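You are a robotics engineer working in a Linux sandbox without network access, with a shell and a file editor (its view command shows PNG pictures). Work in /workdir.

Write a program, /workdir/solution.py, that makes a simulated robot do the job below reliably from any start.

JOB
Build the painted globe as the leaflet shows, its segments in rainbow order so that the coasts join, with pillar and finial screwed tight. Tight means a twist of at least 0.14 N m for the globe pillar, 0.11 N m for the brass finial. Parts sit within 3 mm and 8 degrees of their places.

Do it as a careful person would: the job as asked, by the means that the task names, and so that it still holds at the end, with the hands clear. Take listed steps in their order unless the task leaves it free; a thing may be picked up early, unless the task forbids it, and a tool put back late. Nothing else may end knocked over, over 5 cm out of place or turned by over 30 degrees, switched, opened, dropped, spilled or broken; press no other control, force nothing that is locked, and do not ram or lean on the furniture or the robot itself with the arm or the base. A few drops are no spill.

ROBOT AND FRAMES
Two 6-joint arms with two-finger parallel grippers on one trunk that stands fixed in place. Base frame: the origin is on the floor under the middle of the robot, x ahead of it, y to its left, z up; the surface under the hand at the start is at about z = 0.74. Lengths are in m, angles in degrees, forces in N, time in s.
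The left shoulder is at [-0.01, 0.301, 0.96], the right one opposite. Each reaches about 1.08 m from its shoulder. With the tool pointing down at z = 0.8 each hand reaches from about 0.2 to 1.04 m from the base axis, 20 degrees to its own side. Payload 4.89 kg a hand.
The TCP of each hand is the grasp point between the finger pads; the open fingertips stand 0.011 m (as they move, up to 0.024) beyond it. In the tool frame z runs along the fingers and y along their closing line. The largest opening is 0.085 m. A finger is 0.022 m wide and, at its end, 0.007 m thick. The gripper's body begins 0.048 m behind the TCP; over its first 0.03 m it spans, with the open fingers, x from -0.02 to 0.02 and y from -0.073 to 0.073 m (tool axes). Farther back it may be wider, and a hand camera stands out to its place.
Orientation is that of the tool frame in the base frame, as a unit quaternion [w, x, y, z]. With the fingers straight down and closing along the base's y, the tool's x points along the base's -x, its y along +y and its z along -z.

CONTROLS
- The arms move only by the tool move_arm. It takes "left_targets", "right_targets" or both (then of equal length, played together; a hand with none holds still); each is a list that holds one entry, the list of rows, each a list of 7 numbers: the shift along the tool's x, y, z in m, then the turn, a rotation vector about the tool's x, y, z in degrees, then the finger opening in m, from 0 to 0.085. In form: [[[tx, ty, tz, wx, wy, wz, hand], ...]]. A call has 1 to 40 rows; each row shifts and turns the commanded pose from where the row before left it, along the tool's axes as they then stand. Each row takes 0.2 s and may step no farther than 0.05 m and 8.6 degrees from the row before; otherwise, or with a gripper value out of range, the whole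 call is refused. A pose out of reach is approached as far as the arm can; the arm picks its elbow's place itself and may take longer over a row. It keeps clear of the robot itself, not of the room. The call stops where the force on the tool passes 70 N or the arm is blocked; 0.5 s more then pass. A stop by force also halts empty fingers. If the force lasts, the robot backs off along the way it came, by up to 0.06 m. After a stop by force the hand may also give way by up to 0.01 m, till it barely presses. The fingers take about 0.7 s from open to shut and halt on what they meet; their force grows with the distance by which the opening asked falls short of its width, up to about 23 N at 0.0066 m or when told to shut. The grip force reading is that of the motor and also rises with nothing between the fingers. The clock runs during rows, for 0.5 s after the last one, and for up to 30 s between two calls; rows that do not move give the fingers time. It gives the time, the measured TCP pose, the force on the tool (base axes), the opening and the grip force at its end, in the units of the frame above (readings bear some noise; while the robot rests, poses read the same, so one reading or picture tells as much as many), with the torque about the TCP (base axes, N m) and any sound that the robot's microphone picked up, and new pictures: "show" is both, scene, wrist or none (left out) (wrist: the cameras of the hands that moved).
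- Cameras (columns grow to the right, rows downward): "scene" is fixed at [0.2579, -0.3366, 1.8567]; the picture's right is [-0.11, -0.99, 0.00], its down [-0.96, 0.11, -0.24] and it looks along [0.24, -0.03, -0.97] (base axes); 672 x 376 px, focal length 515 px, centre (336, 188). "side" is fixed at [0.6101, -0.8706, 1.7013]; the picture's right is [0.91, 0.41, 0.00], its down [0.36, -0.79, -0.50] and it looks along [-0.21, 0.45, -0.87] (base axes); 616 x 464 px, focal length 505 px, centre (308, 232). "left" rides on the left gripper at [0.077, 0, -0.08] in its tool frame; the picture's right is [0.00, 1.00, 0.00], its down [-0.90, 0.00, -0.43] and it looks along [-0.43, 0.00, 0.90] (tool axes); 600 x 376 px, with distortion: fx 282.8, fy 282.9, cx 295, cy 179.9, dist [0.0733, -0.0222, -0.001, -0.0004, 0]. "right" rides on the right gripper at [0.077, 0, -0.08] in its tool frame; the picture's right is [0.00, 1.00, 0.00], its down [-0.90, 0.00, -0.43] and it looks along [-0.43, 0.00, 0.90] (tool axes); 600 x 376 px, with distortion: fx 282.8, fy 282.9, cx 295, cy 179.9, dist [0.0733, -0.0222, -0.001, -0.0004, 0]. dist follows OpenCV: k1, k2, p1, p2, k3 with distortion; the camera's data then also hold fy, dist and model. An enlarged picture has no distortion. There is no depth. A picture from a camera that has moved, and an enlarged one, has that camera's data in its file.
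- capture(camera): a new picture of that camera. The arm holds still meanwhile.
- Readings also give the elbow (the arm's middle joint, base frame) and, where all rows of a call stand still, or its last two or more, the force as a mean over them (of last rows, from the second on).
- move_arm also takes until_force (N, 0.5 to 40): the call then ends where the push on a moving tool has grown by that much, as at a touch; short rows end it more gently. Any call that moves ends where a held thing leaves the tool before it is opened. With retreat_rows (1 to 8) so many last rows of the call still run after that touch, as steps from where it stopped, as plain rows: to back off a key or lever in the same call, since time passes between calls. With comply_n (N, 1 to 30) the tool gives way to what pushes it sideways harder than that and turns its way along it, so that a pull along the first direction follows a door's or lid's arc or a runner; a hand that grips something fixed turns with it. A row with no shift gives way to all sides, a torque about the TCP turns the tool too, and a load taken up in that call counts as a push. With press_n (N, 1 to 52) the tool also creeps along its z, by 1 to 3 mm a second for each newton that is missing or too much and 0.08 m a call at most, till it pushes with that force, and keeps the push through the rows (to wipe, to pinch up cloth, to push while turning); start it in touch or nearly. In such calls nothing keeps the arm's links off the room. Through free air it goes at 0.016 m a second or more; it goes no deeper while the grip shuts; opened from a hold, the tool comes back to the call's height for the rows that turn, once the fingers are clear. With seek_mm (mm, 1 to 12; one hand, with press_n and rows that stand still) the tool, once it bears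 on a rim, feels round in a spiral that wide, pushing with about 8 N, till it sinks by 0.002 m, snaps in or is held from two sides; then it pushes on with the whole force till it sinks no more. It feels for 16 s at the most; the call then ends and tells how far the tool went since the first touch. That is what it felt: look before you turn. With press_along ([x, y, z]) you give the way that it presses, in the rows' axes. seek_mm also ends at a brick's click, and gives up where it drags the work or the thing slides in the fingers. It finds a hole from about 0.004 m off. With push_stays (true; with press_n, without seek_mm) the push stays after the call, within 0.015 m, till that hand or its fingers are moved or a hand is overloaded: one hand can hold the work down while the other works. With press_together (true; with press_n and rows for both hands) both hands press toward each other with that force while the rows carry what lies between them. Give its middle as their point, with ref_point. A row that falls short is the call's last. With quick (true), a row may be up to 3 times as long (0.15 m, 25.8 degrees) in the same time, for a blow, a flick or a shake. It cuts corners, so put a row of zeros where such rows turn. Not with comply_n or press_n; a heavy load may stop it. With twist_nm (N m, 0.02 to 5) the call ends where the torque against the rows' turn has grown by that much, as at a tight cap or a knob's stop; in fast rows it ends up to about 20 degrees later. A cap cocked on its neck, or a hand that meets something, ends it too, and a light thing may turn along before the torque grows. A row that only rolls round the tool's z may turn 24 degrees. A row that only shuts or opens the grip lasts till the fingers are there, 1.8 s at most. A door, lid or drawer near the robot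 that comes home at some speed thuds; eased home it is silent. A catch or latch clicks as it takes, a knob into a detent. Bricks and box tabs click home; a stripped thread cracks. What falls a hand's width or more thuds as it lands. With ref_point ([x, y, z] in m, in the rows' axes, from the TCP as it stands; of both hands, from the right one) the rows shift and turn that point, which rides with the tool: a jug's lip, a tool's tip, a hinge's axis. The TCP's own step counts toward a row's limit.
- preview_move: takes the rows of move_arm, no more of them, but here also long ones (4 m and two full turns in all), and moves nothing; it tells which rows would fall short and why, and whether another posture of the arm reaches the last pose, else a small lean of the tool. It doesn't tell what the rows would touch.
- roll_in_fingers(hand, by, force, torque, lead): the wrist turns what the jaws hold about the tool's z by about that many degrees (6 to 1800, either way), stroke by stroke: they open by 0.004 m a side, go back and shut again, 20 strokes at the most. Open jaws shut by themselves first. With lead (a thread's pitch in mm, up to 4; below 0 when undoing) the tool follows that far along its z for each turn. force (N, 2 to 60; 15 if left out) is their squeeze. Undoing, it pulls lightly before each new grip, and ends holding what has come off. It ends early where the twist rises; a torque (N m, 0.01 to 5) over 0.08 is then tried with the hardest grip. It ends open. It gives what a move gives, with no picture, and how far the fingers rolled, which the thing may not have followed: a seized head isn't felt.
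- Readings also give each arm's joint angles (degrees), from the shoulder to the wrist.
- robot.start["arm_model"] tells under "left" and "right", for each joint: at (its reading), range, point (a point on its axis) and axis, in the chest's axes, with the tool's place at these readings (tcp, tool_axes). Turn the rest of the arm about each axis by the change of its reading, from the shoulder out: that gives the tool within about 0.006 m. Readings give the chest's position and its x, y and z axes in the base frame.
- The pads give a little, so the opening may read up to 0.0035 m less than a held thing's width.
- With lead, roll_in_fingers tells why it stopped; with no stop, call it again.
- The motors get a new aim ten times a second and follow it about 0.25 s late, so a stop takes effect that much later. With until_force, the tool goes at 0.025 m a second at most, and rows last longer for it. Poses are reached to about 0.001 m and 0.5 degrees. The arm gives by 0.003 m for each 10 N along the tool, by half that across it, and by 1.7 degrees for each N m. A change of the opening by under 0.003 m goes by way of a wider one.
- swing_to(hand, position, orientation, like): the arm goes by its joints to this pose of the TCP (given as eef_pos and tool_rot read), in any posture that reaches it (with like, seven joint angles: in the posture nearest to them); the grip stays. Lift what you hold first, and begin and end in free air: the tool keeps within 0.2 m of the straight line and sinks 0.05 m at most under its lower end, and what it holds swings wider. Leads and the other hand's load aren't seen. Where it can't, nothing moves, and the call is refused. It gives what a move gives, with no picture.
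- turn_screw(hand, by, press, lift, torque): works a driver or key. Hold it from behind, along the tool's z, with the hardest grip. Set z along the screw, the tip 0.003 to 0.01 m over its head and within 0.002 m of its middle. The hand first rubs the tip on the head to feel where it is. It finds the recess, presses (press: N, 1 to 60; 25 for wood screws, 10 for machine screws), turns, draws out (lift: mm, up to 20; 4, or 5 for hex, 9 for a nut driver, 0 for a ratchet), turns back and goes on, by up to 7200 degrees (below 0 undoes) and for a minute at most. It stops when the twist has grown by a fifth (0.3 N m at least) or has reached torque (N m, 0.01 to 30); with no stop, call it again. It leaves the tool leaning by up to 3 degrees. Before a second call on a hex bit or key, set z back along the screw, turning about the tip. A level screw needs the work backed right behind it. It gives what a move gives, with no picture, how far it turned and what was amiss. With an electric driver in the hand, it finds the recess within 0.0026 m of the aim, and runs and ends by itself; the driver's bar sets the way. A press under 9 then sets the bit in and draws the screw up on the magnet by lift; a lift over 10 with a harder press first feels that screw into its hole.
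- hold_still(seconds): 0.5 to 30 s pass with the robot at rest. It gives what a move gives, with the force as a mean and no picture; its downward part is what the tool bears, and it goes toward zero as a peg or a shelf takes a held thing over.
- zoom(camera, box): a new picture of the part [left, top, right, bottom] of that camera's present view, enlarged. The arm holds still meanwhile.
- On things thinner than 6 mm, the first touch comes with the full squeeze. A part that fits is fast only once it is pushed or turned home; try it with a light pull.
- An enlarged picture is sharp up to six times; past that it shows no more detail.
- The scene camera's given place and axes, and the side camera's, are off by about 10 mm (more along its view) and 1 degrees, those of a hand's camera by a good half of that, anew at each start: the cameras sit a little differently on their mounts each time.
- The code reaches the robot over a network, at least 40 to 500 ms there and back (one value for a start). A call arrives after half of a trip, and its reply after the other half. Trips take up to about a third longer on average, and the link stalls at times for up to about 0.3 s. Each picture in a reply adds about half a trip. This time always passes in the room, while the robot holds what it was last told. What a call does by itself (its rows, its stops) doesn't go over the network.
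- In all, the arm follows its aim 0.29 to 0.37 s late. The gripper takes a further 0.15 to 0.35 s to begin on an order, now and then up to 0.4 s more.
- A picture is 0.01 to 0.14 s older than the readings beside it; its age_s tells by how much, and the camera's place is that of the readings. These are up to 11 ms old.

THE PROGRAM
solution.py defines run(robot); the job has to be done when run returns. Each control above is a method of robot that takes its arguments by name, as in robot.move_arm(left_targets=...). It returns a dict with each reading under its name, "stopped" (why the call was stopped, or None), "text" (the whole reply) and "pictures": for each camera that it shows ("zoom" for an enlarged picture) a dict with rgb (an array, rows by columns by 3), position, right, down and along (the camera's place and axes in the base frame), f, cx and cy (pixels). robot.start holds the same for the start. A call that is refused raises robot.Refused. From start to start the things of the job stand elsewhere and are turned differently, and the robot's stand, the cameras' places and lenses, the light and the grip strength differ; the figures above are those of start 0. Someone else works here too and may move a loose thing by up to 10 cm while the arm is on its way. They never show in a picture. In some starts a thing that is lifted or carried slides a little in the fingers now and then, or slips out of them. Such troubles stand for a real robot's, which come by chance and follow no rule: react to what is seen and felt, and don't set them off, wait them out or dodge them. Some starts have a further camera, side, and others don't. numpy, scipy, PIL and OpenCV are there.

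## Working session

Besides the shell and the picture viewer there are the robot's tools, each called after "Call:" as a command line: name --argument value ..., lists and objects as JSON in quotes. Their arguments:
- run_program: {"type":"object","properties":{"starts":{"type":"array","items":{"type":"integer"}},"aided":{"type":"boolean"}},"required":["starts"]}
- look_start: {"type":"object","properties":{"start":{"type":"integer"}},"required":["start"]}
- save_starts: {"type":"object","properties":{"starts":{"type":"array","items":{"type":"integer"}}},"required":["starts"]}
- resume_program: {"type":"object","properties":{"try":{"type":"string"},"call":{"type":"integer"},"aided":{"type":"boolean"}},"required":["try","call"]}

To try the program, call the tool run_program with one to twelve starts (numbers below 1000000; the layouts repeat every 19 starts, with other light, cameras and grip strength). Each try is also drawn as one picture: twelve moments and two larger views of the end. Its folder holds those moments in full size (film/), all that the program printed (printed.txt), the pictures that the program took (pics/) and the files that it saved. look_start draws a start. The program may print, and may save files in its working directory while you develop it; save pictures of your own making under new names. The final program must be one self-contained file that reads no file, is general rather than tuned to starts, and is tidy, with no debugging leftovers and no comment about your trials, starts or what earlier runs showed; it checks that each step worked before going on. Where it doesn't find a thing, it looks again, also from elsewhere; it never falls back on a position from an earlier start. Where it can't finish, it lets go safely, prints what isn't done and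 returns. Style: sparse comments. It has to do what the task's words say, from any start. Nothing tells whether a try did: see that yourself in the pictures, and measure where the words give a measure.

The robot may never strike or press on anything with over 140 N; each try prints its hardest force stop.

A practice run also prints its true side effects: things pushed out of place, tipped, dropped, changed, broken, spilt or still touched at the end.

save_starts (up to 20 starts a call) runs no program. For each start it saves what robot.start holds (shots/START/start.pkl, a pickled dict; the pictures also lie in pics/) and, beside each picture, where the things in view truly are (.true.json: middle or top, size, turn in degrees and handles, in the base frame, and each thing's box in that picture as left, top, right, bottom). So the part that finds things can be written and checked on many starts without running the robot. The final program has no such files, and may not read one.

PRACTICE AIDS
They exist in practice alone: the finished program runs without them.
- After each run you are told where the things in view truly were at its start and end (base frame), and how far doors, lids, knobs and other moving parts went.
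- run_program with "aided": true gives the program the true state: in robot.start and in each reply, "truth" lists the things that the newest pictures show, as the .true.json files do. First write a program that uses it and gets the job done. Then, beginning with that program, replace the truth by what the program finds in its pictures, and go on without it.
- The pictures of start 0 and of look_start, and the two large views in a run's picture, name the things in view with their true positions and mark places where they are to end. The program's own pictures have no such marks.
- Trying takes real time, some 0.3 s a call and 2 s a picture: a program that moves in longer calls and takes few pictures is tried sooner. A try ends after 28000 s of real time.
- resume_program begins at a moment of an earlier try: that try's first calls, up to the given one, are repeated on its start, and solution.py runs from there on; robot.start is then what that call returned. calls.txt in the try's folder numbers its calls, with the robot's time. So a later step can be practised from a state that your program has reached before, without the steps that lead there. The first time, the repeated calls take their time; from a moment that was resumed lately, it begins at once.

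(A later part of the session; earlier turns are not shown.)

View /workdir/v/sc0.png

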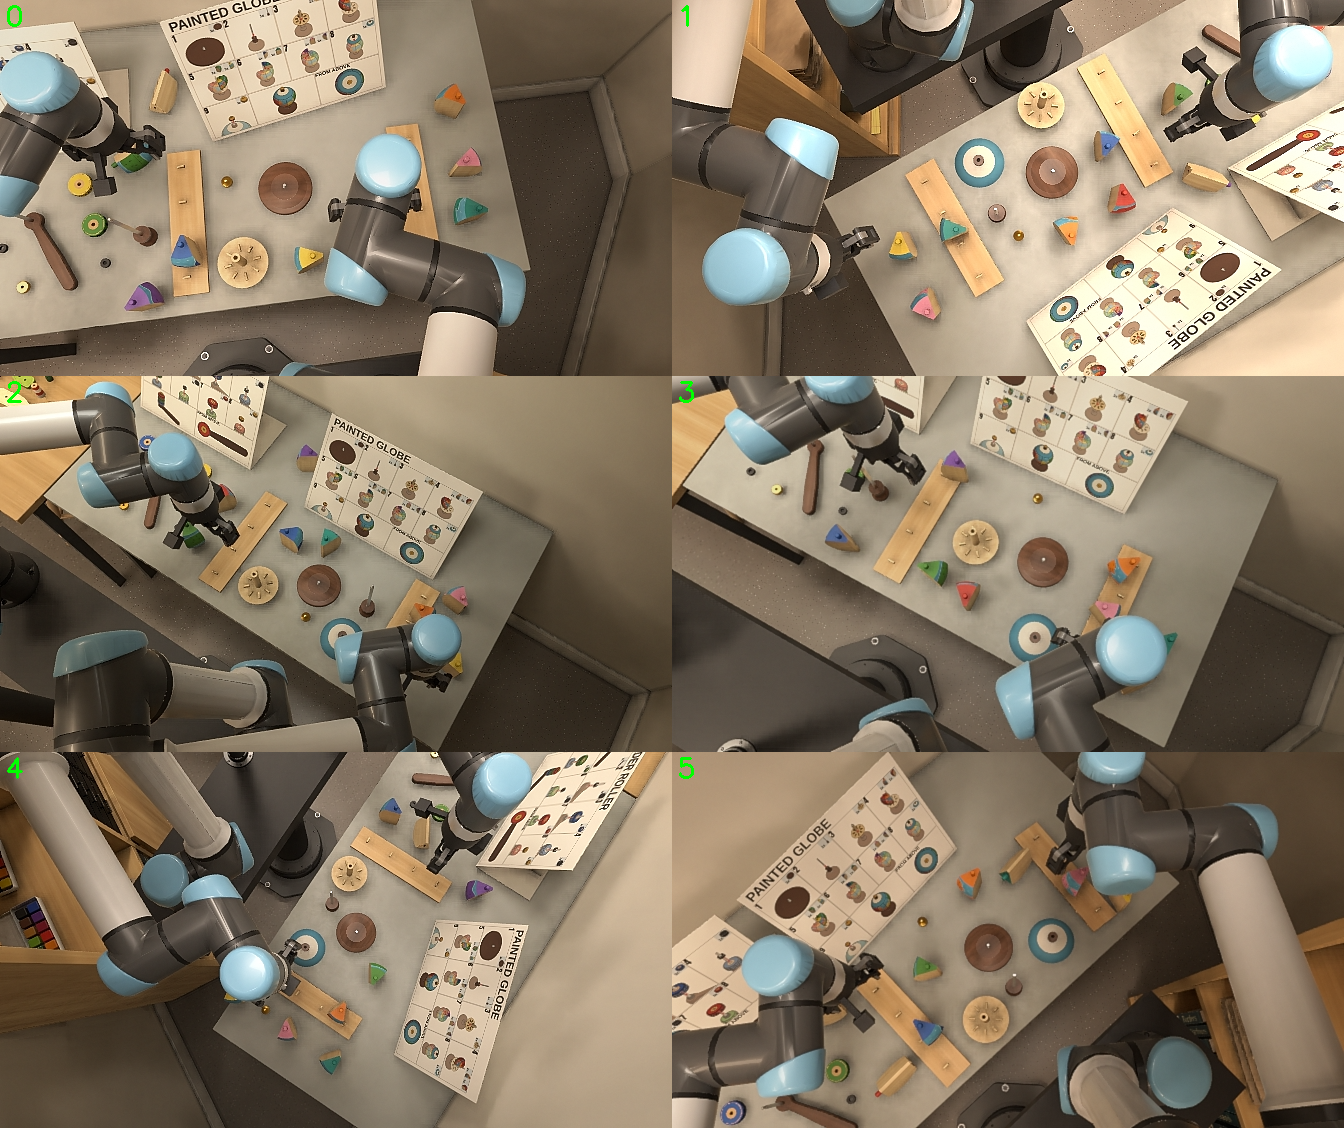

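View /workdir/v/sc1.png

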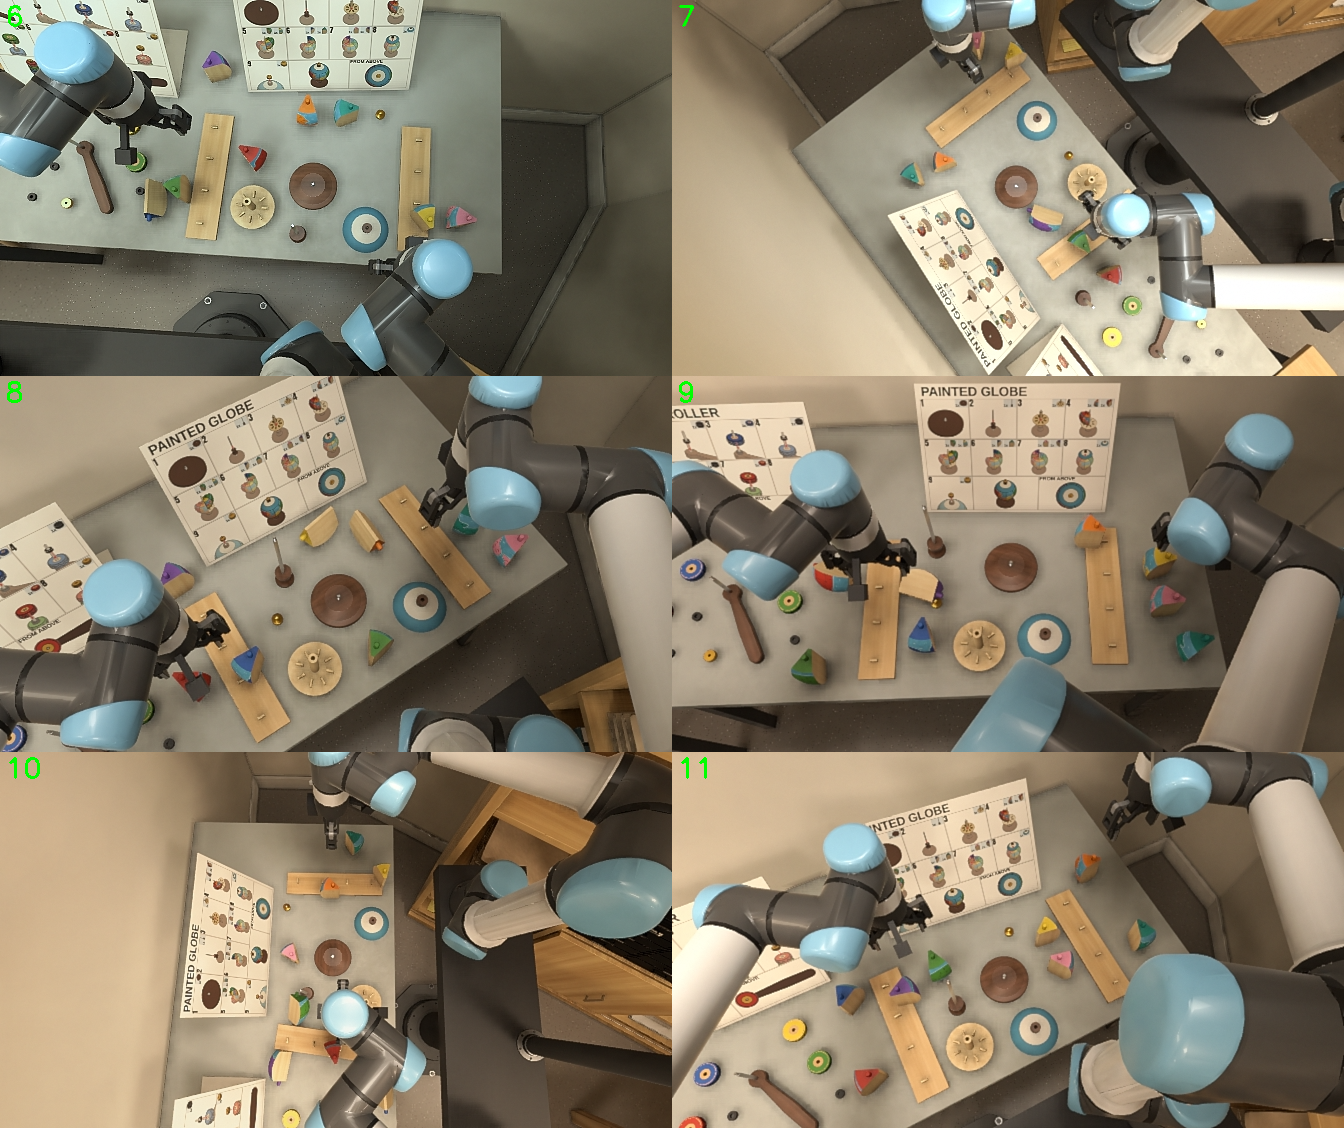

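View /workdir/v/sc2.png

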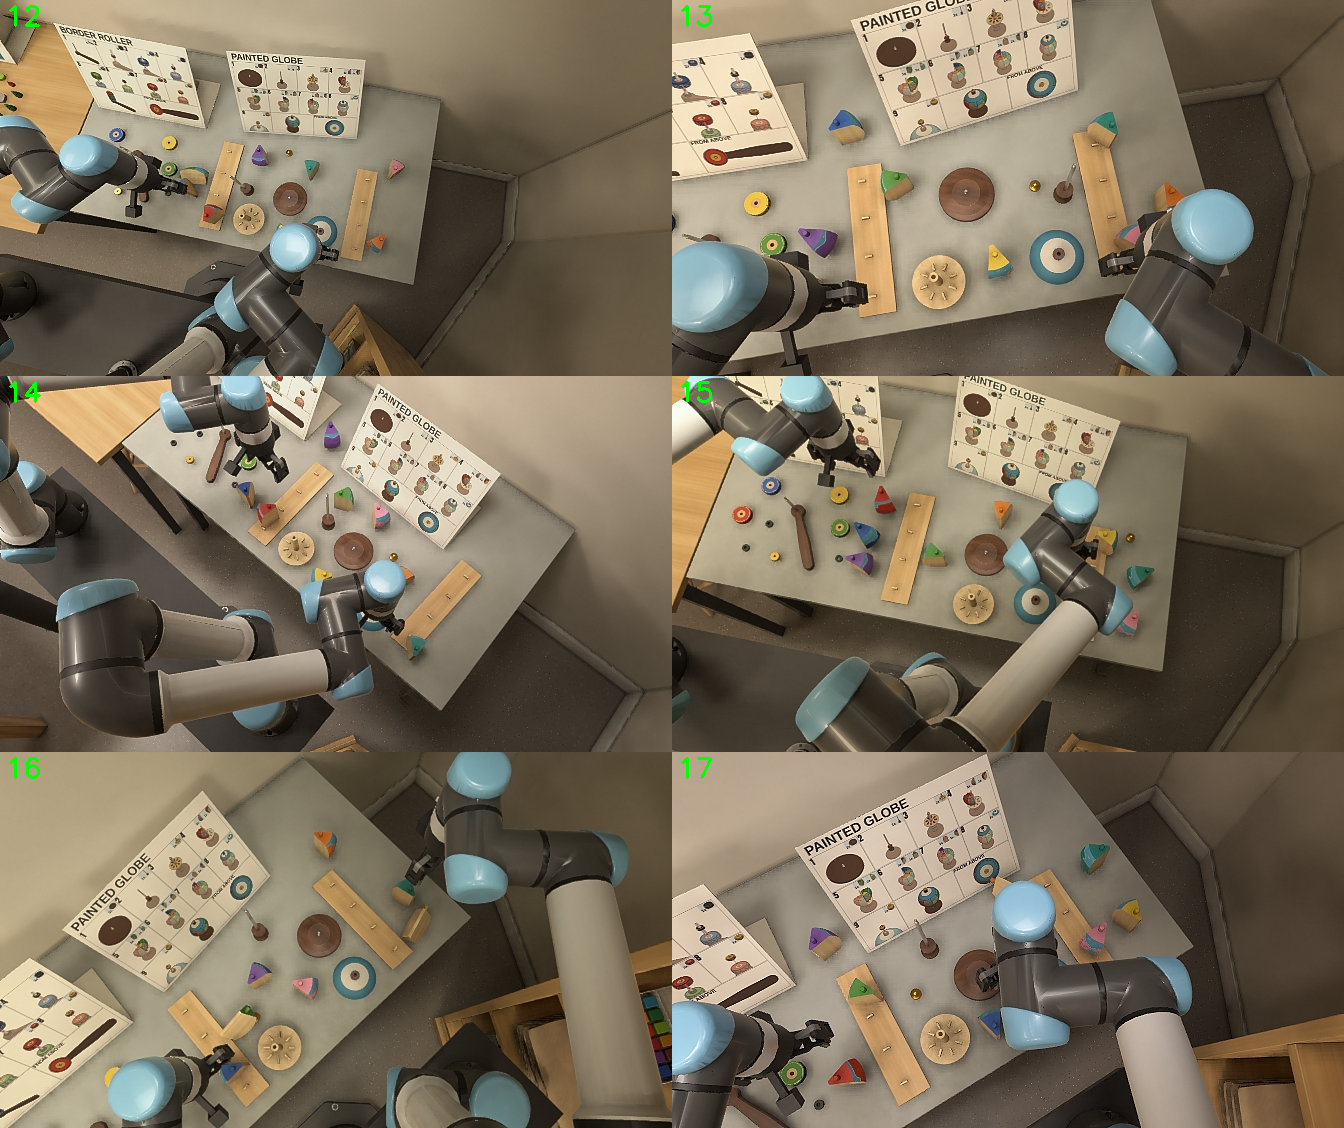

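```bash
cd /workdir; cat > tools/tab2.py <<'E'
import json,glob,pickle
for s in range(19):
    T={}
    for f in glob.glob(f'shots/{s}/pics/*.true.json'):
        for t in json.load(open(f))['things']:
            T[(t['name'],tuple(t['centre']))]=t
    st=pickle.load(open(f'shots/{s}/start.pkl','rb'))
    o=[]
    n=0
    for k,t in sorted(T.items()):
        c=t['centre']
        if 'segment' in t['name']:
            n+=1
            if t['tilt']: o.append(f"{t['name'].split()[0]}({c[0]},{c[1]},{c[2]}) y{t['yaw']:.0f} t{t['tilt']}")
        elif any(w in t['name'] for w in('foot','pillar')) or t['tilt']:
            o.append(f"{t['name'].split()[-1]}({c[0]},{c[1]})"+(f" TILT {t['tilt']}" if t['tilt'] else ''))
    print(s,n,'side' in st['pictures'],'; '.join(o))
E
python3 tools/tab2.py
```

```text
0 8 True pillar(0.473,0.039); green(0.66,0.062,0.755) y-146 t90; red(0.802,-0.016,0.77) y96 t92; foot(0.543,-0.27)
1 8 True pillar(0.519,-0.392); purple(0.684,0.056,0.77) y156 t92; foot(0.499,-0.237)
2 8 True pillar(0.51,-0.394); foot(0.497,-0.25)
3 8 True pillar(0.559,0.074); foot(0.589,-0.358); yellow(0.456,-0.657,0.771) y-73 t83
4 8 True pillar(0.391,-0.219); red(0.5,0.116,0.77) y-128 t92; foot(0.497,-0.25)
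5 8 True pillar(0.383,-0.33); purple(0.636,0.039,0.77) y-179 t92; red(0.41,0.009,0.771) y55 t83; teal(0.603,-0.532,0.771) y61 t83; foot(0.497,-0.35)
6 8 True blue(0.462,0.088,0.771) y-133 t83; pillar(0.411,-0.267); foot(0.533,-0.295)
7 8 True pillar(0.603,0.103); purple(0.554,-0.133,0.755) y33 t90; foot(0.559,-0.247)
8 8 True pillar(0.604,-0.279); orange(0.588,-0.486,0.77) y-67 t92; foot(0.497,-0.35); yellow(0.659,-0.397,0.771) y144 t83
9 8 True pillar(0.63,-0.117); purple(0.53,-0.096,0.77) y-23 t80; red(0.572,0.114,0.755) y159 t90; foot(0.578,-0.286)
10 8 True blue(0.337,0.15,0.77) y-152 t92; pillar(0.575,-0.134); green(0.598,-0.09,0.779) y159 t57; purple(0.651,0.087,0.755) y-9 t90; foot(0.497,-0.25)
11 8 True pillar(0.442,-0.131); foot(0.454,-0.264)
12 8 True pillar(0.547,-0.195); green(0.557,0.008,0.755) y7 t90; foot(0.547,-0.35)
13 8 True pillar(0.574,-0.466); foot(0.606,-0.261)
14 8 True pillar(0.567,-0.183); foot(0.547,-0.3)
15 8 True pillar(0.539,-0.438); foot(0.516,-0.314)
16 8 True pillar(0.701,-0.321); green(0.552,-0.136,0.776) y-116 t66; foot(0.588,-0.432); yellow(0.432,-0.643,0.771) y-111 t83
17 8 True pillar(0.609,-0.33); orange(0.636,-0.563,0.77) y144 t92; foot(0.497,-0.4)
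18 8 True pillar(0.433,-0.244); foot(0.556,-0.196)
```

```bash
cd /workdir; mkdir -p src; cat > src/xlib.py <<'E'
import numpy as np, cv2, pickle, time
from scipy.spatial.transform import Rotation as Rot
def qR(q): return Rot.from_quat([q[1],q[2],q[3],q[0]]).as_matrix()
def Rz(a): return Rot.from_euler('z',a,degrees=True).as_matrix()
def Ry(a): return Rot.from_euler('y',a,degrees=True).as_matrix()
def Rx(a): return Rot.from_euler('x',a,degrees=True).as_matrix()
DOWN=np.diag([-1.,1,-1])
def down(yaw=0,pitch=0): return Rz(yaw)@DOWN@Ry(pitch)
class B:
    def __init__(s,robot):
        s.r=robot; s.last=robot.start; s.w={h:0.085 for h in('left','right')}
    def pose(s,h): return np.array(s.last[h+'_eef_pos']),qR(s.last[h+'_tool_rot'])
    def rows(s,h,wps,step=0.045,ang=8):
        p,R=s.pose(h); out=[]
        for q,Q in wps:
            q=p if q is None else np.array(q,float); Q=R if Q is None else Q
            rv=Rot.from_matrix(R.T@Q).as_rotvec(degrees=True)
            n=int(max(1,np.ceil(np.linalg.norm(q-p)/step),np.ceil(np.linalg.norm(rv)/ang)))
            d=(q-p)/n; dR=Rot.from_rotvec(rv/n,degrees=True).as_matrix()
            for i in range(n):
                out.append([*map(float,R.T@d),*map(float,rv/n),s.w[h]]); R=R@dR
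            p=q
        return out
    def send(s,h,rows,**kw):
        for i in range(0,len(rows),40):
            s.last=s.r.move_arm(**{h+'_targets':[rows[i:i+40]]},**kw)
            if s.last['stopped']: print('STOP',s.last['stopped']); break
        return s.last
    def go(s,h,*wps,step=0.045,ang=8,**kw):
        return s.send(h,s.rows(h,wps,step,ang),**kw)
    def grip(s,h,w,n=1):
        s.w[h]=w; return s.send(h,[[0,0,0,0,0,0,w]]*n)
    def zoom_at(s,cam,pic,P,half):
        u,v=proj(pic,P)
        return s.r.zoom(camera=cam,box=[int(u-half),int(v-half),int(u+half),int(v+half)])
    def st(s,h,tag=''):
        L=s.last
        print(tag,'t',L['clock'],'p',L[h+'_eef_pos'],'F',L[h+'_contact_force'],'T',L[h+'_wrist_torque'],'w',L[h+'_gripper_width'],'gf',L[h+'_finger_force'],L['stopped'],{k:v for k,v in L.items() if not k.startswith(('left','right','chest')) and k not in('text','pictures','clock','stopped','truth','arm_model')})
def proj(pic,P):
    d=np.array(P)-pic['position']
    x,y=d@pic['right']/(d@pic['along']),d@pic['down']/(d@pic['along'])
    if 'dist' in pic:
        k=pic['dist']; r2=x*x+y*y; f=1+k[0]*r2+k[1]*r2*r2
        x,y=x*f,y*f
    return pic['cx']+pic['f']*x,pic['cy']+pic['f']*y
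E
cat > src/x1.py <<'E'
def run(robot):
    b=B(robot)
    print(robot.start['truth'])
    b.go('left',([0.45,0.25,1.1],None))
    b.st('left')
    r=b.go('right',([0.68,-0.3,1.1],down(0,-15)),show='both')
    print(r['text'])
    pic=r['pictures']['right']
    r=robot.zoom(camera='right',box=[100,50,500,330]); print(r['text'],{k:(v if k!='rgb' else v.shape) for k,v in r['pictures']['zoom'].items()})
    r=robot.zoom(camera='scene',box=[150,0,400,150]); print(r['text'],{k:(v if k!='rgb' else v.shape) for k,v in r['pictures']['zoom'].items()})
    r=robot.zoom(camera='scene',box=[160,0,280,70])
    r=robot.zoom(camera='scene',box=[270,0,390,70])
    r=robot.zoom(camera='scene',box=[180,50,290,140])
    r=robot.zoom(camera='scene',box=[270,40,390,120])
    r=robot.zoom(camera='side',box=[450,110,616,370])
E
cat src/xlib.py src/x1.py > solution.py
```

```text
(no output)
```

Call:
run_program --starts '[0]' --aided true

```text
start 0: the program ran to its end; ended at 5 s after 9 calls; force stops 0; side effects: none; picture: runs/002_start0/film.png
truly, at the start (base frame, m): weighted globe foot middle [0.543, -0.27, 0.757], turned 86.0 degrees; south cap middle [0.389, -0.166, 0.793], turned 9.0 degrees; red globe segment middle [0.802, -0.016, 0.77], turned 96.0 degrees; orange globe segment middle [0.685, -0.66, 0.79], turned 39.0 degrees; yellow globe segment middle [0.375, -0.305, 0.79], turned 90.0 degrees; green globe segment middle [0.66, 0.062, 0.755], turned -146.0 degrees; teal globe segment middle [0.43, -0.652, 0.79], turned 77.0 degrees; blue globe segment middle [0.419, -0.059, 0.799], turned 177.0 degrees; purple globe segment middle [0.335, 0.033, 0.79], turned -58.0 degrees; pink globe segment middle [0.536, -0.666, 0.79], turned -74.0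 degrees; north cap middle [0.403, -0.436, 0.761], turned -87.0 degrees; globe pillar middle [0.473, 0.039, 0.84], turned -34.0 degrees; brass finial middle [0.573, -0.143, 0.754], turned -143.0 degrees; drying board middle [0.497, -0.05, 0.749], turned -90.0 degrees; drying board middle [0.497, -0.55, 0.749], turned -90.0 degrees; green tree wheel middle [0.512, 0.15, 0.748], turned -163.0 degrees
truly, at the end (base frame, m): weighted globe foot middle [0.543, -0.27, 0.757], turned 86.0 degrees; south cap middle [0.389, -0.166, 0.793], turned 9.0 degrees; red globe segment middle [0.802, -0.016, 0.77], turned 96.0 degrees; orange globe segment middle [0.685, -0.66, 0.79], turned 39.0 degrees; yellow globe segment middle [0.375, -0.305, 0.79], turned 90.0 degrees; green globe segment middle [0.66, 0.062, 0.755], turned -146.0 degrees; teal globe segment middle [0.43, -0.652, 0.79], turned 77.0 degrees; blue globe segment middle [0.419, -0.059, 0.799], turned 177.0 degrees; purple globe segment middle [0.335, 0.033, 0.79], turned -58.0 degrees; pink globe segment middle [0.536, -0.666, 0.79], turned -74.0 degrees; north cap middle [0.403, -0.436, 0.761], turned -87.0 degrees; globe pillar middle [0.473, 0.039, 0.84], turned -34.0 degrees; brass finial middle [0.573, -0.143, 0.754], turned -143.0 degrees; leaflet middle [0.808, -0.304, 0.873], turned -78.0 degrees; roller handle middle [0.467, 0.242, 0.791], turned -152.0 degrees; large thumb nut middle [0.397, 0.3, 0.747], turned 180.0 degrees
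gment', 'centre': [0.536, -0.666, 0.79], 'size': [0.06, 0.053, 0.1], 'yaw': -74.0, 'tilt': 0, 'foot_top_z': [0.74, 0.84]}, {'name': 'north cap', 'centre': [0.403, -0.436, 0.761], 'size': [0.115, 0.115, 0.043], 'yaw': -87.0, 'tilt': 0, 'foot_top_z': [0.74, 0.783]}, {'name': 'globe pillar', 'centre': [0.473, 0.039, 0.84], 'size': [0.042, 0.042, 0.2], 'yaw': -34.0, 'tilt': 0, 'foot_top_z': [0.74, 0.94]}, {'name': 'brass finial', 'centre': [0.573, -0.143, 0.754], 'size': [0.024, 0.024, 0.028], 'yaw': -143.0, 'tilt': 0, 'foot_top_z': [0.74, 0.768]}, {'name': 'drying board', 'centre': [0.497, -0.05, 0.749], 'size': [0.075, 0.32, 0.018], 'yaw': -90.0, 'tilt': 0, 'foot_top_z': [0.74, 0.758]}, {'name': 'drying board', 'centre': [0.497, -0.55, 0.749], 'size': [0.075, 0.32, 0.018], 'yaw': -90.0, 'tilt': 0, 'foot_top_z': [0.74, 0.758]}, {'name': 'green tree wheel', 'centre': [0.512, 0.15, 0.748], 'size': [0.052, 0.052, 0.016], 'yaw': -163.0, 'tilt': 0, 'foot_top_z': [0.74, 0.756]}]
 t 2.2 p [0.4482, 0.2498, 1.1031] F [-0.3, 0.1, 0.3] T [-0.04, -0.02, -0.02] w 0.0852 gf 0.1 None {}
clock: 4.5
left_eef_pos: [0.4481, 0.2499, 1.1032]
left_tool_rot: [0.0, 0.0, 1.0, 0.0]
left_contact_force: [0.2, -0.6, -0.5]
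left_wrist_torque: [-0.03, 0.01, 0.0]
left_gripper_width: 0.0852
left_finger_force: 0.1
left_joint angles: [5.2, -12.1, 0.0, 106.5, 94.4, 90.0, 5.2]
left_elbow: [-0.0305, 0.4205, 1.3755]
right_eef_pos: [0.6794, -0.3021, 1.0975]
right_tool_rot: [0.128, 0.002, 0.992, -0.002]
right_contact_force: [0.4, 0.0, 0.1]
right_wrist_torque: [0.01, -0.03, -0.04]
right_gripper_width: 0.0851
right_finger_force: 0.0
right_joint angles: [-1.5, 9.8, 0.0, 90.9, 115.4, 89.9, -1.3]
right_elbow: [0.1334, -0.4135, 1.3794]
right joints allow a turn about the tool's z of: [170.0, -170.0]
chest position: [0.0, 0.0003, 0.9598]
chest axes: [[1.0, 0.0001, 0.0], [-0.0001, 1.0, 0.0], [0.0, 0.0, 1.0]]
1.37 times; it has an f, cx and cy of its own {'position': array([ 0.5843, -0.3029,  1.1548]), 'right': array([ 0.0049,  1.    , -0.0043]), 'down': array([ 0.7634, -0.001 ,  0.6461]), 'along': array([ 0.646 , -0.0065, -0.7633]), 'f': 386.6, 'cx': 293.4, 'cy': 174.8, 'age_s': 0.079, 'rgb': (377, 600, 3)}
2.51 times; it has an f, cx and cy of its own {'position': array([ 0.2579, -0.3366,  1.8567]), 'right': array([-0.1094, -0.994 ,  0.    ]), 'down': array([-0.9644,  0.1062, -0.2423]), 'along': array([ 0.2409, -0.0265, -0.9702]), 'f': 1290.3, 'cx': 488.9, 'cy': 471.3, 'age_s': 0.066, 'rgb': (376, 672, 3)}
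```

```bash
cd /workdir; ls -R runs/002_start0; cat runs/002_start0/calls.txt | cut -c1-200; cat > tools/mont.py <<'E'
import sys,cv2,numpy as np,glob,os
out=sys.argv[1]; cols=int(sys.argv[2]); sc=float(sys.argv[3]); fs=sys.argv[4:]
ims=[cv2.imread(f) for f in fs]
H=max(i.shape[0] for i in ims); W=max(i.shape[1] for i in ims)
o=[]
for f,i in zip(fs,ims):
    c=np.zeros((H,W,3),np.uint8); c[:i.shape[0],:i.shape[1]]=i
    c=cv2.resize(c,None,fx=sc,fy=sc,interpolation=cv2.INTER_AREA if sc<1 else cv2.INTER_CUBIC)
    cv2.putText(c,os.path.basename(f)[:-4],(3,12),0,0.4,(0,255,0),1); o.append(c)
while len(o)%cols: o.append(o[0]*0)
cv2.imwrite(out,np.vstack([np.hstack(o[i:i+cols]) for i in range(0,len(o),cols)]))
E
python3 tools/mont.py v/a.png 2 1 runs/002_start0/pics/*zoom.png
```

```text
runs/002_start0:
calls.txt
film
film.png
pics
printed.txt
solution.py

runs/002_start0/film:
00_0s.png
01_0s.png
02_0s.png
03_4s.png
04_4s.png
05_4s.png
06_4s.png
07_4s.png
08_4s.png
09_5s.png
10_5s.png
11_5s.png

runs/002_start0/pics:
000_left.json
000_left.png
000_right.json
000_right.png
000_scene.json
000_scene.png
000_side.json
000_side.png
002_right.json
002_right.png
002_scene.json
002_scene.png
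003_zoom.json
003_zoom.png
004_zoom.json
004_zoom.png
005_zoom.json
005_zoom.png
006_zoom.json
006_zoom.png
007_zoom.json
007_zoom.png
008_zoom.json
008_zoom.png
009_zoom.json
009_zoom.png
1 2.2 s move_arm
2 4.5 s move_arm
3 4.6 s zoom
4 4.7 s zoom
5 4.8 s zoom
6 4.9 s zoom
7 4.9 s zoom
8 5.0 s zoom
9 5.1 s zoom
```

View /workdir/v/a.png

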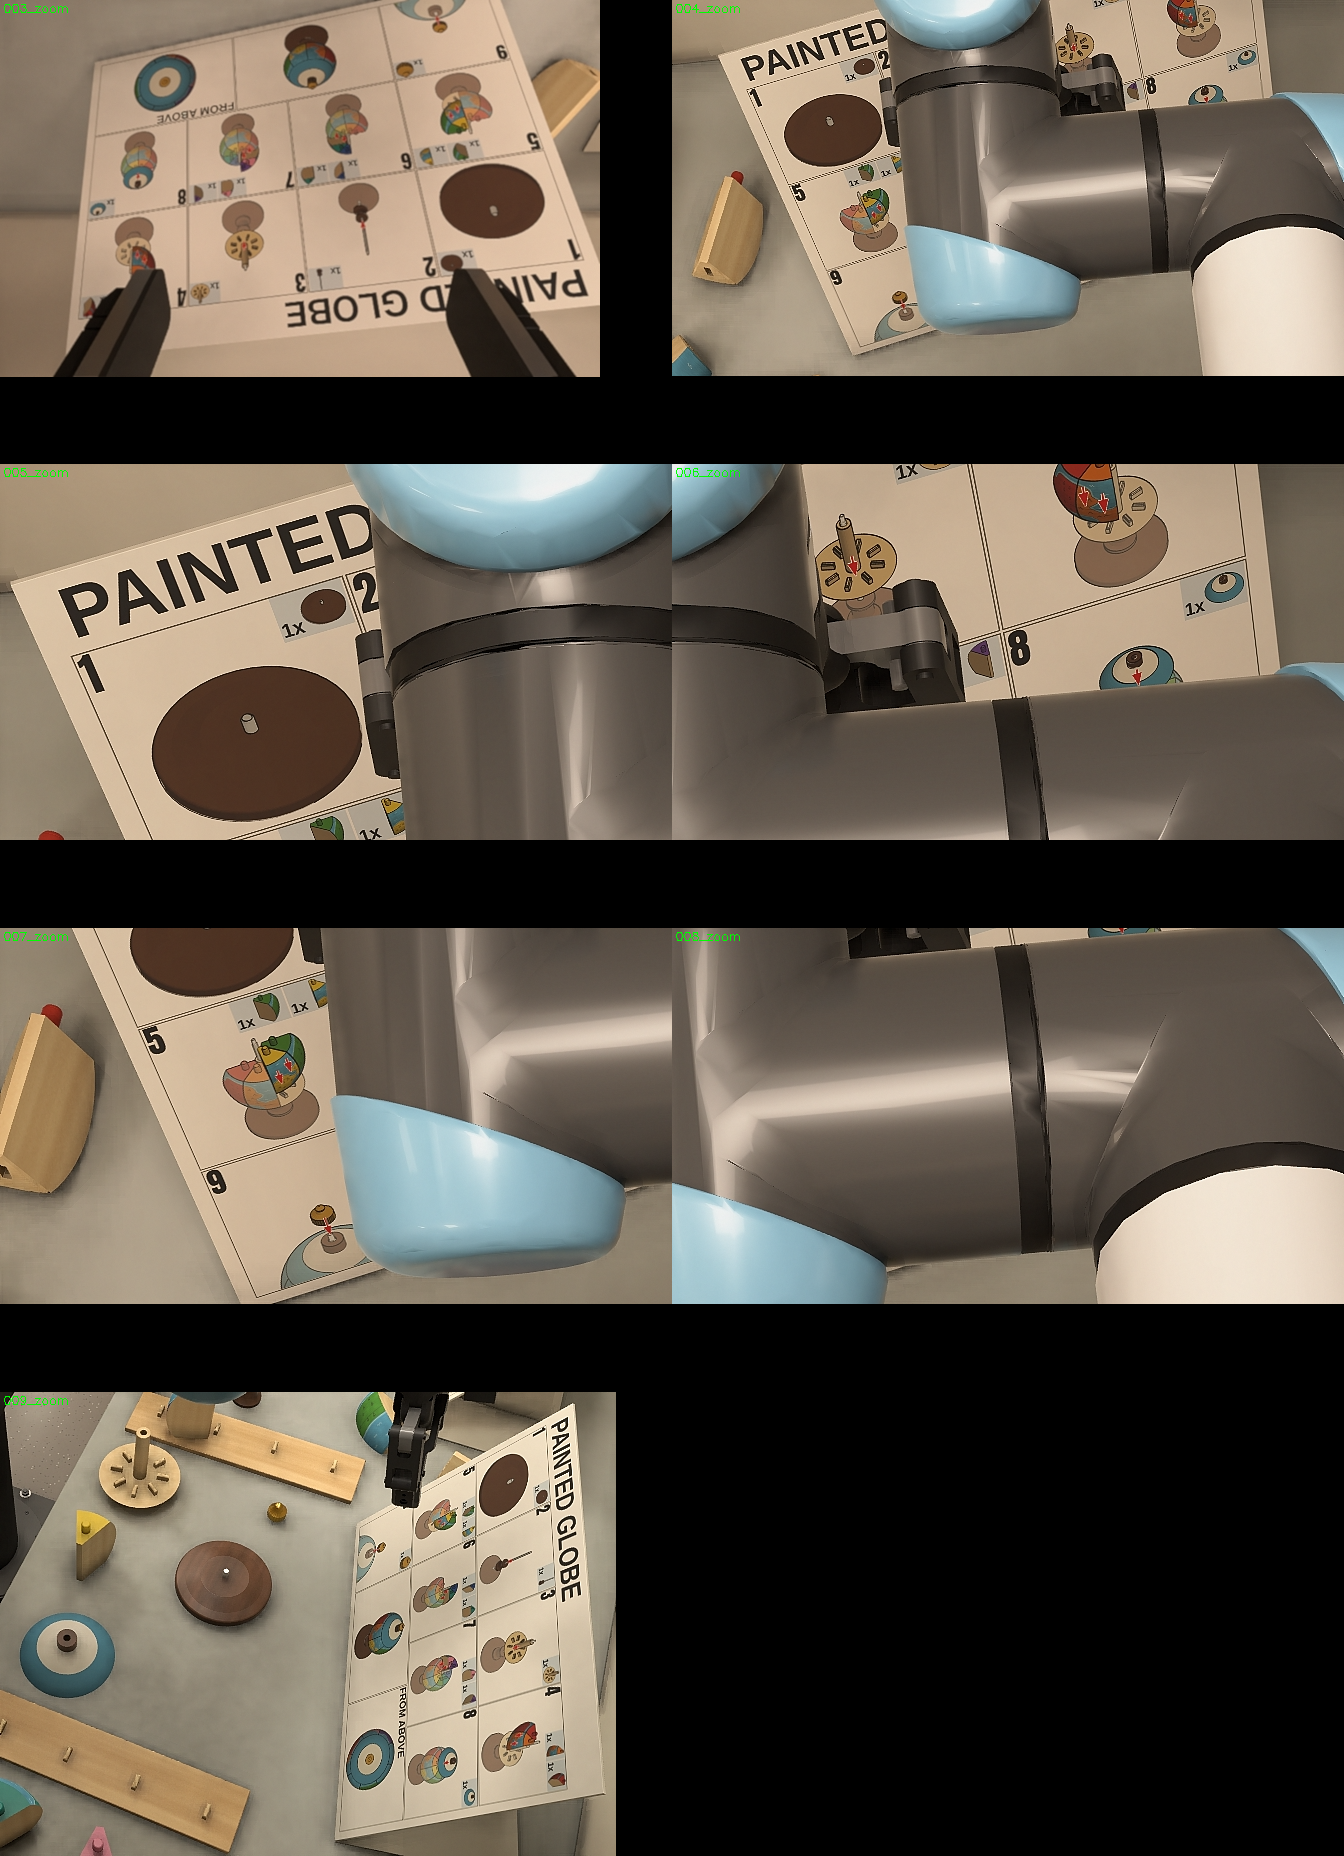

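View /workdir/runs/002_start0/film.png

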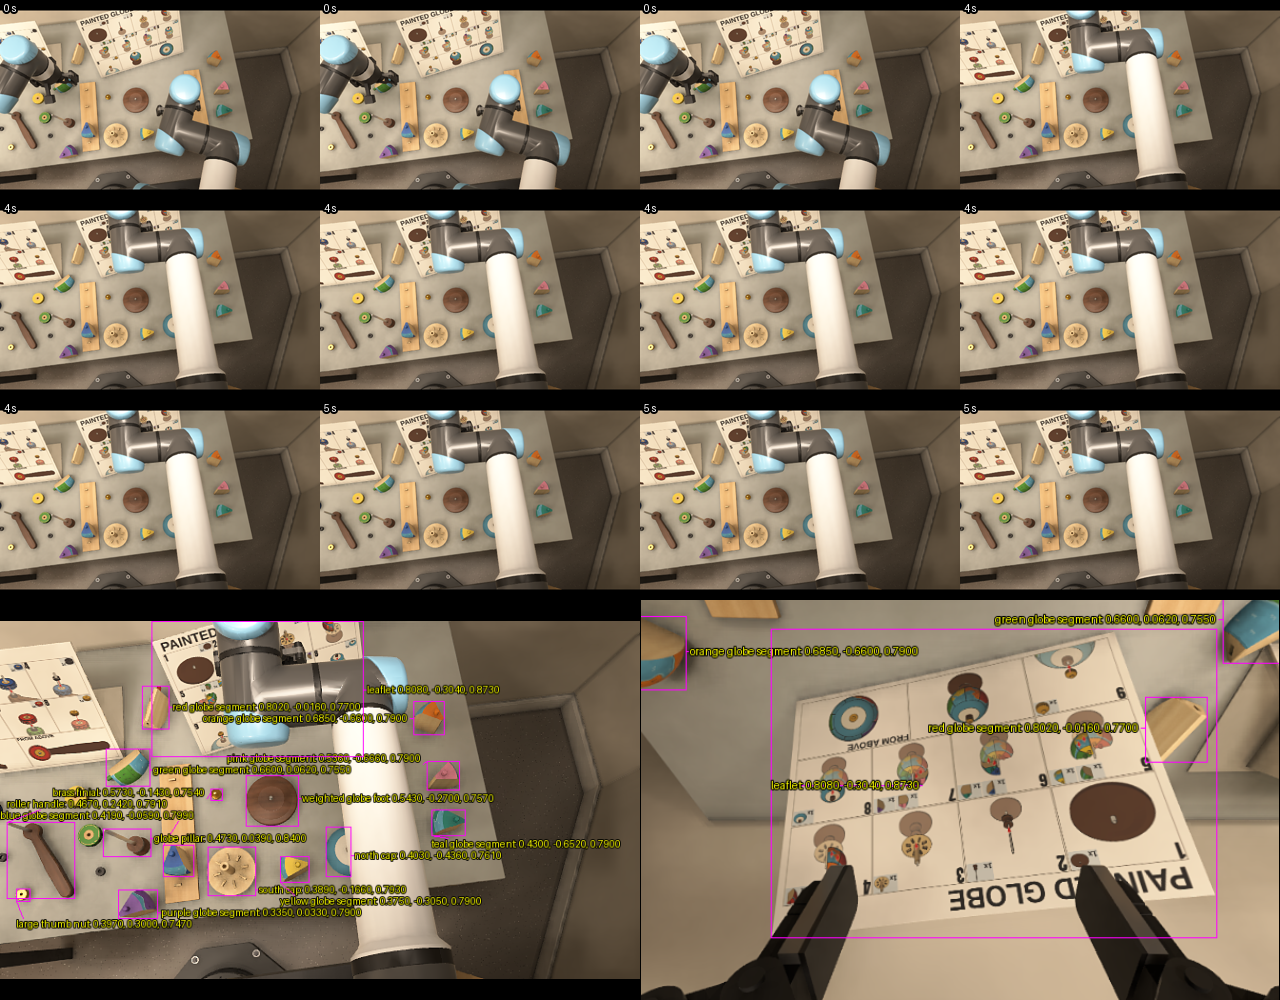

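```bash
cd /workdir; cat > src/x1.py <<'E'
def run(robot):
    b=B(robot)
    for box in ([245,15,345,65],[345,15,445,65],[245,60,345,102],[345,60,445,102],[245,98,345,138],[345,98,445,138],[393,20,443,62],[248,62,298,102]):
        robot.zoom(camera='scene',box=box)
    T={t['name']:t for t in robot.start['truth']}
    print(T.get('leaflet'))
    for n in ('south cap','north cap','globe pillar','brass finial','weighted globe foot','blue globe segment','teal globe segment','purple globe segment'):
        b.zoom_at('side',robot.start['pictures']['side'],T[n]['centre'],45 if 'pillar' in n else 36)
E
cat src/xlib.py src/x1.py > solution.py; cat shots/*/pics/000_side.json | tr '}' '\n' | cut -c1-150
```

```text
{"position": [0.6101, -0.8706, 1.7013], "right": [0.9106, 0.4132, 0.0], "down": [0.3583, -0.7898, -0.4978], "along": [-0.2057, 0.4534, -0.8673], "f": 
{"position": [0.0703, 0.0798, 1.6383], "right": [-0.5618, -0.8273, 0.0], "down": [-0.6496, 0.4411, -0.6192], "along": [0.5123, -0.3479, -0.7852], "f":
{"position": [0.0913, 0.5948, 1.1051], "right": [-0.865, -0.5018, 0.0], "down": [-0.1538, 0.265, -0.9519], "along": [0.4777, -0.8234, -0.3064], "f": 6
{"position": [0.1399, -0.8752, 1.4792], "right": [0.8697, -0.4935, 0.0], "down": [-0.364, -0.6415, -0.6752], "along": [0.3332, 0.5872, -0.7376], "f": 
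{"position": [0.6186, -1.0273, 1.5216], "right": [0.9574, 0.2887, 0.0], "down": [0.2215, -0.7346, -0.6413], "along": [-0.1851, 0.614, -0.7673], "f": 5
{"position": [0.4726, -1.0039, 1.5251], "right": [1.0, 0.005, 0.0], "down": [0.0037, -0.7432, -0.669], "along": [-0.0033, 0.669, -0.7432], "f": 574.0,
{"position": [0.3076, 0.4879, 1.37], "right": [-0.9514, -0.3079, 0.0], "down": [-0.18, 0.5561, -0.8114], "along": [0.2498, -0.772, -0.5845], "f": 552.
{"position": [0.1529, 0.1482, 1.5797], "right": [-0.8255, -0.5644, 0.0], "down": [-0.4444, 0.65, -0.6164], "along": [0.3479, -0.5088, -0.7874], "f": 4
{"position": [0.6517, -0.8898, 1.6325], "right": [0.926, 0.3775, 0.0], "down": [0.3201, -0.7851, -0.5302], "along": [-0.2002, 0.491, -0.8479], "f": 57
{"position": [0.2358, -1.0988, 1.4504], "right": [0.9311, -0.3648, 0.0], "down": [-0.2484, -0.6341, -0.7323], "along": [0.2671, 0.6818, -0.681], "f": 
{"position": [0.4219, -1.0557, 1.2195], "right": [0.989, -0.1482, 0.0], "down": [-0.0668, -0.4456, -0.8927], "along": [0.1323, 0.8829, -0.4506], "f": 
{"position": [0.6248, 0.7238, 1.6346], "right": [-0.9963, 0.0856, 0.0], "down": [0.0534, 0.6208, -0.7821], "along": [-0.067, -0.7792, -0.6231], "f": 6
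{"position": [0.9145, 0.3103, 1.4397], "right": [-0.819, 0.5738, 0.0], "down": [0.3548, 0.5063, -0.786], "along": [-0.451, -0.6437, -0.6182], "f": 565
{"position": [0.0265, 0.1592, 1.6208], "right": [-0.6958, -0.7182, 0.0], "down": [-0.5305, 0.5139, -0.6742], "along": [0.4842, -0.4691, -0.7386], "f":
{"position": [0.8708, -0.8167, 1.5606], "right": [0.7229, 0.6909, 0.0], "down": [0.5345, -0.5592, -0.6337], "along": [-0.4378, 0.4581, -0.7736], "f": 
{"position": [0.0744, 0.1831, 1.6107], "right": [-0.7625, -0.647, 0.0], "down": [-0.5034, 0.5933, -0.6281], "along": [0.4064, -0.4789, -0.7781], "f": 
{"position": [0.1665, 0.5313, 1.2561], "right": [-0.8869, -0.462, 0.0], "down": [-0.2086, 0.4004, -0.8923], "along": [0.4123, -0.7913, -0.4515], "f": 
{"position": [0.8521, -0.8076, 1.5965], "right": [0.6788, 0.7344, 0.0], "down": [0.5821, -0.538, -0.6096], "along": [-0.4477, 0.4138, -0.7927], "f": 4
{"position": [0.72, -0.9587, 1.9519], "right": [0.8702, 0.4927, 0.0], "down": [0.4177, -0.7376, -0.5306], "along": [-0.2614, 0.4617, -0.8476], "f": 63
```

Call:
run_program --starts '[9]' --aided true

```text
start 9: the program ran to its end; ended at 3 s after 16 calls; force stops 0; side effects: none; picture: runs/003_start9/film.png
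truly, at the start (base frame, m): weighted globe foot middle [0.578, -0.286, 0.757], turned -112.0 degrees; south cap middle [0.397, -0.213, 0.793], turned -8.0 degrees; red globe segment middle [0.572, 0.114, 0.755], turned 159.0 degrees; orange globe segment middle [0.633, -0.462, 0.799], turned 61.0 degrees; yellow globe segment middle [0.556, -0.604, 0.79], turned 86.0 degrees; green globe segment middle [0.354, 0.121, 0.79], turned 166.0 degrees; teal globe segment middle [0.373, -0.648, 0.79], turned 100.0 degrees; blue globe segment middle [0.411, -0.101, 0.79], turned 173.0 degrees; purple globe segment middle [0.53, -0.096, 0.77], turned -23.0 degrees; pink globe segment middle [0.466, -0.606, 0.79], turned 73.0 degrees; north cap middle [0.411, -0.35, 0.761], turned -87.0 degrees; globe pillar middle [0.63, -0.117, 0.84], turned 160.0 degrees; brass finial middle [0.498, -0.12, 0.754], turned 72.0 degrees; drying board middle [0.497, 0.0, 0.749], turned -90.0 degrees; drying board middle [0.511, -0.49, 0.749], turned -92.0 degrees; black spacer middle [0.427, 0.18, 0.744], turned -180.0 degrees
truly, at the end (base frame, m): weighted globe foot middle [0.578, -0.286, 0.757], turned -112.0 degrees; south cap middle [0.397, -0.213, 0.793], turned -8.0 degrees; red globe segment middle [0.572, 0.114, 0.755], turned 159.0 degrees; orange globe segment middle [0.633, -0.462, 0.799], turned 61.0 degrees; yellow globe segment middle [0.556, -0.604, 0.79], turned 86.0 degrees; green globe segment middle [0.354, 0.121, 0.79], turned 166.0 degrees; teal globe segment middle [0.373, -0.648, 0.79], turned 100.0 degrees; blue globe segment middle [0.411, -0.101, 0.79], turned 173.0 degrees; purple globe segment middle [0.53, -0.096, 0.77], turned -23.0 degrees; pink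 globe segment middle [0.466, -0.606, 0.79], turned 73.0 degrees; north cap middle [0.411, -0.35, 0.761], turned -87.0 degrees; globe pillar middle [0.63, -0.117, 0.84], turned 160.0 degrees; brass finial middle [0.498, -0.12, 0.754], turned 72.0 degrees; drying board middle [0.497, 0.0, 0.749], turned -90.0 degrees; drying board middle [0.511, -0.49, 0.749], turned -92.0 degrees; black spacer middle [0.427, 0.18, 0.744], turned -180.0 degrees
None
```

```bash
cd /workdir; d=$(ls -d runs/* | tail -1); python3 tools/mont.py v/a.png 2 1 $d/pics/00[1-8]_zoom.png;  python3 tools/mont.py v/b.png 3 0.8 $d/pics/009_zoom.png $d/pics/01*_zoom.png
```

```text
(no output)
```

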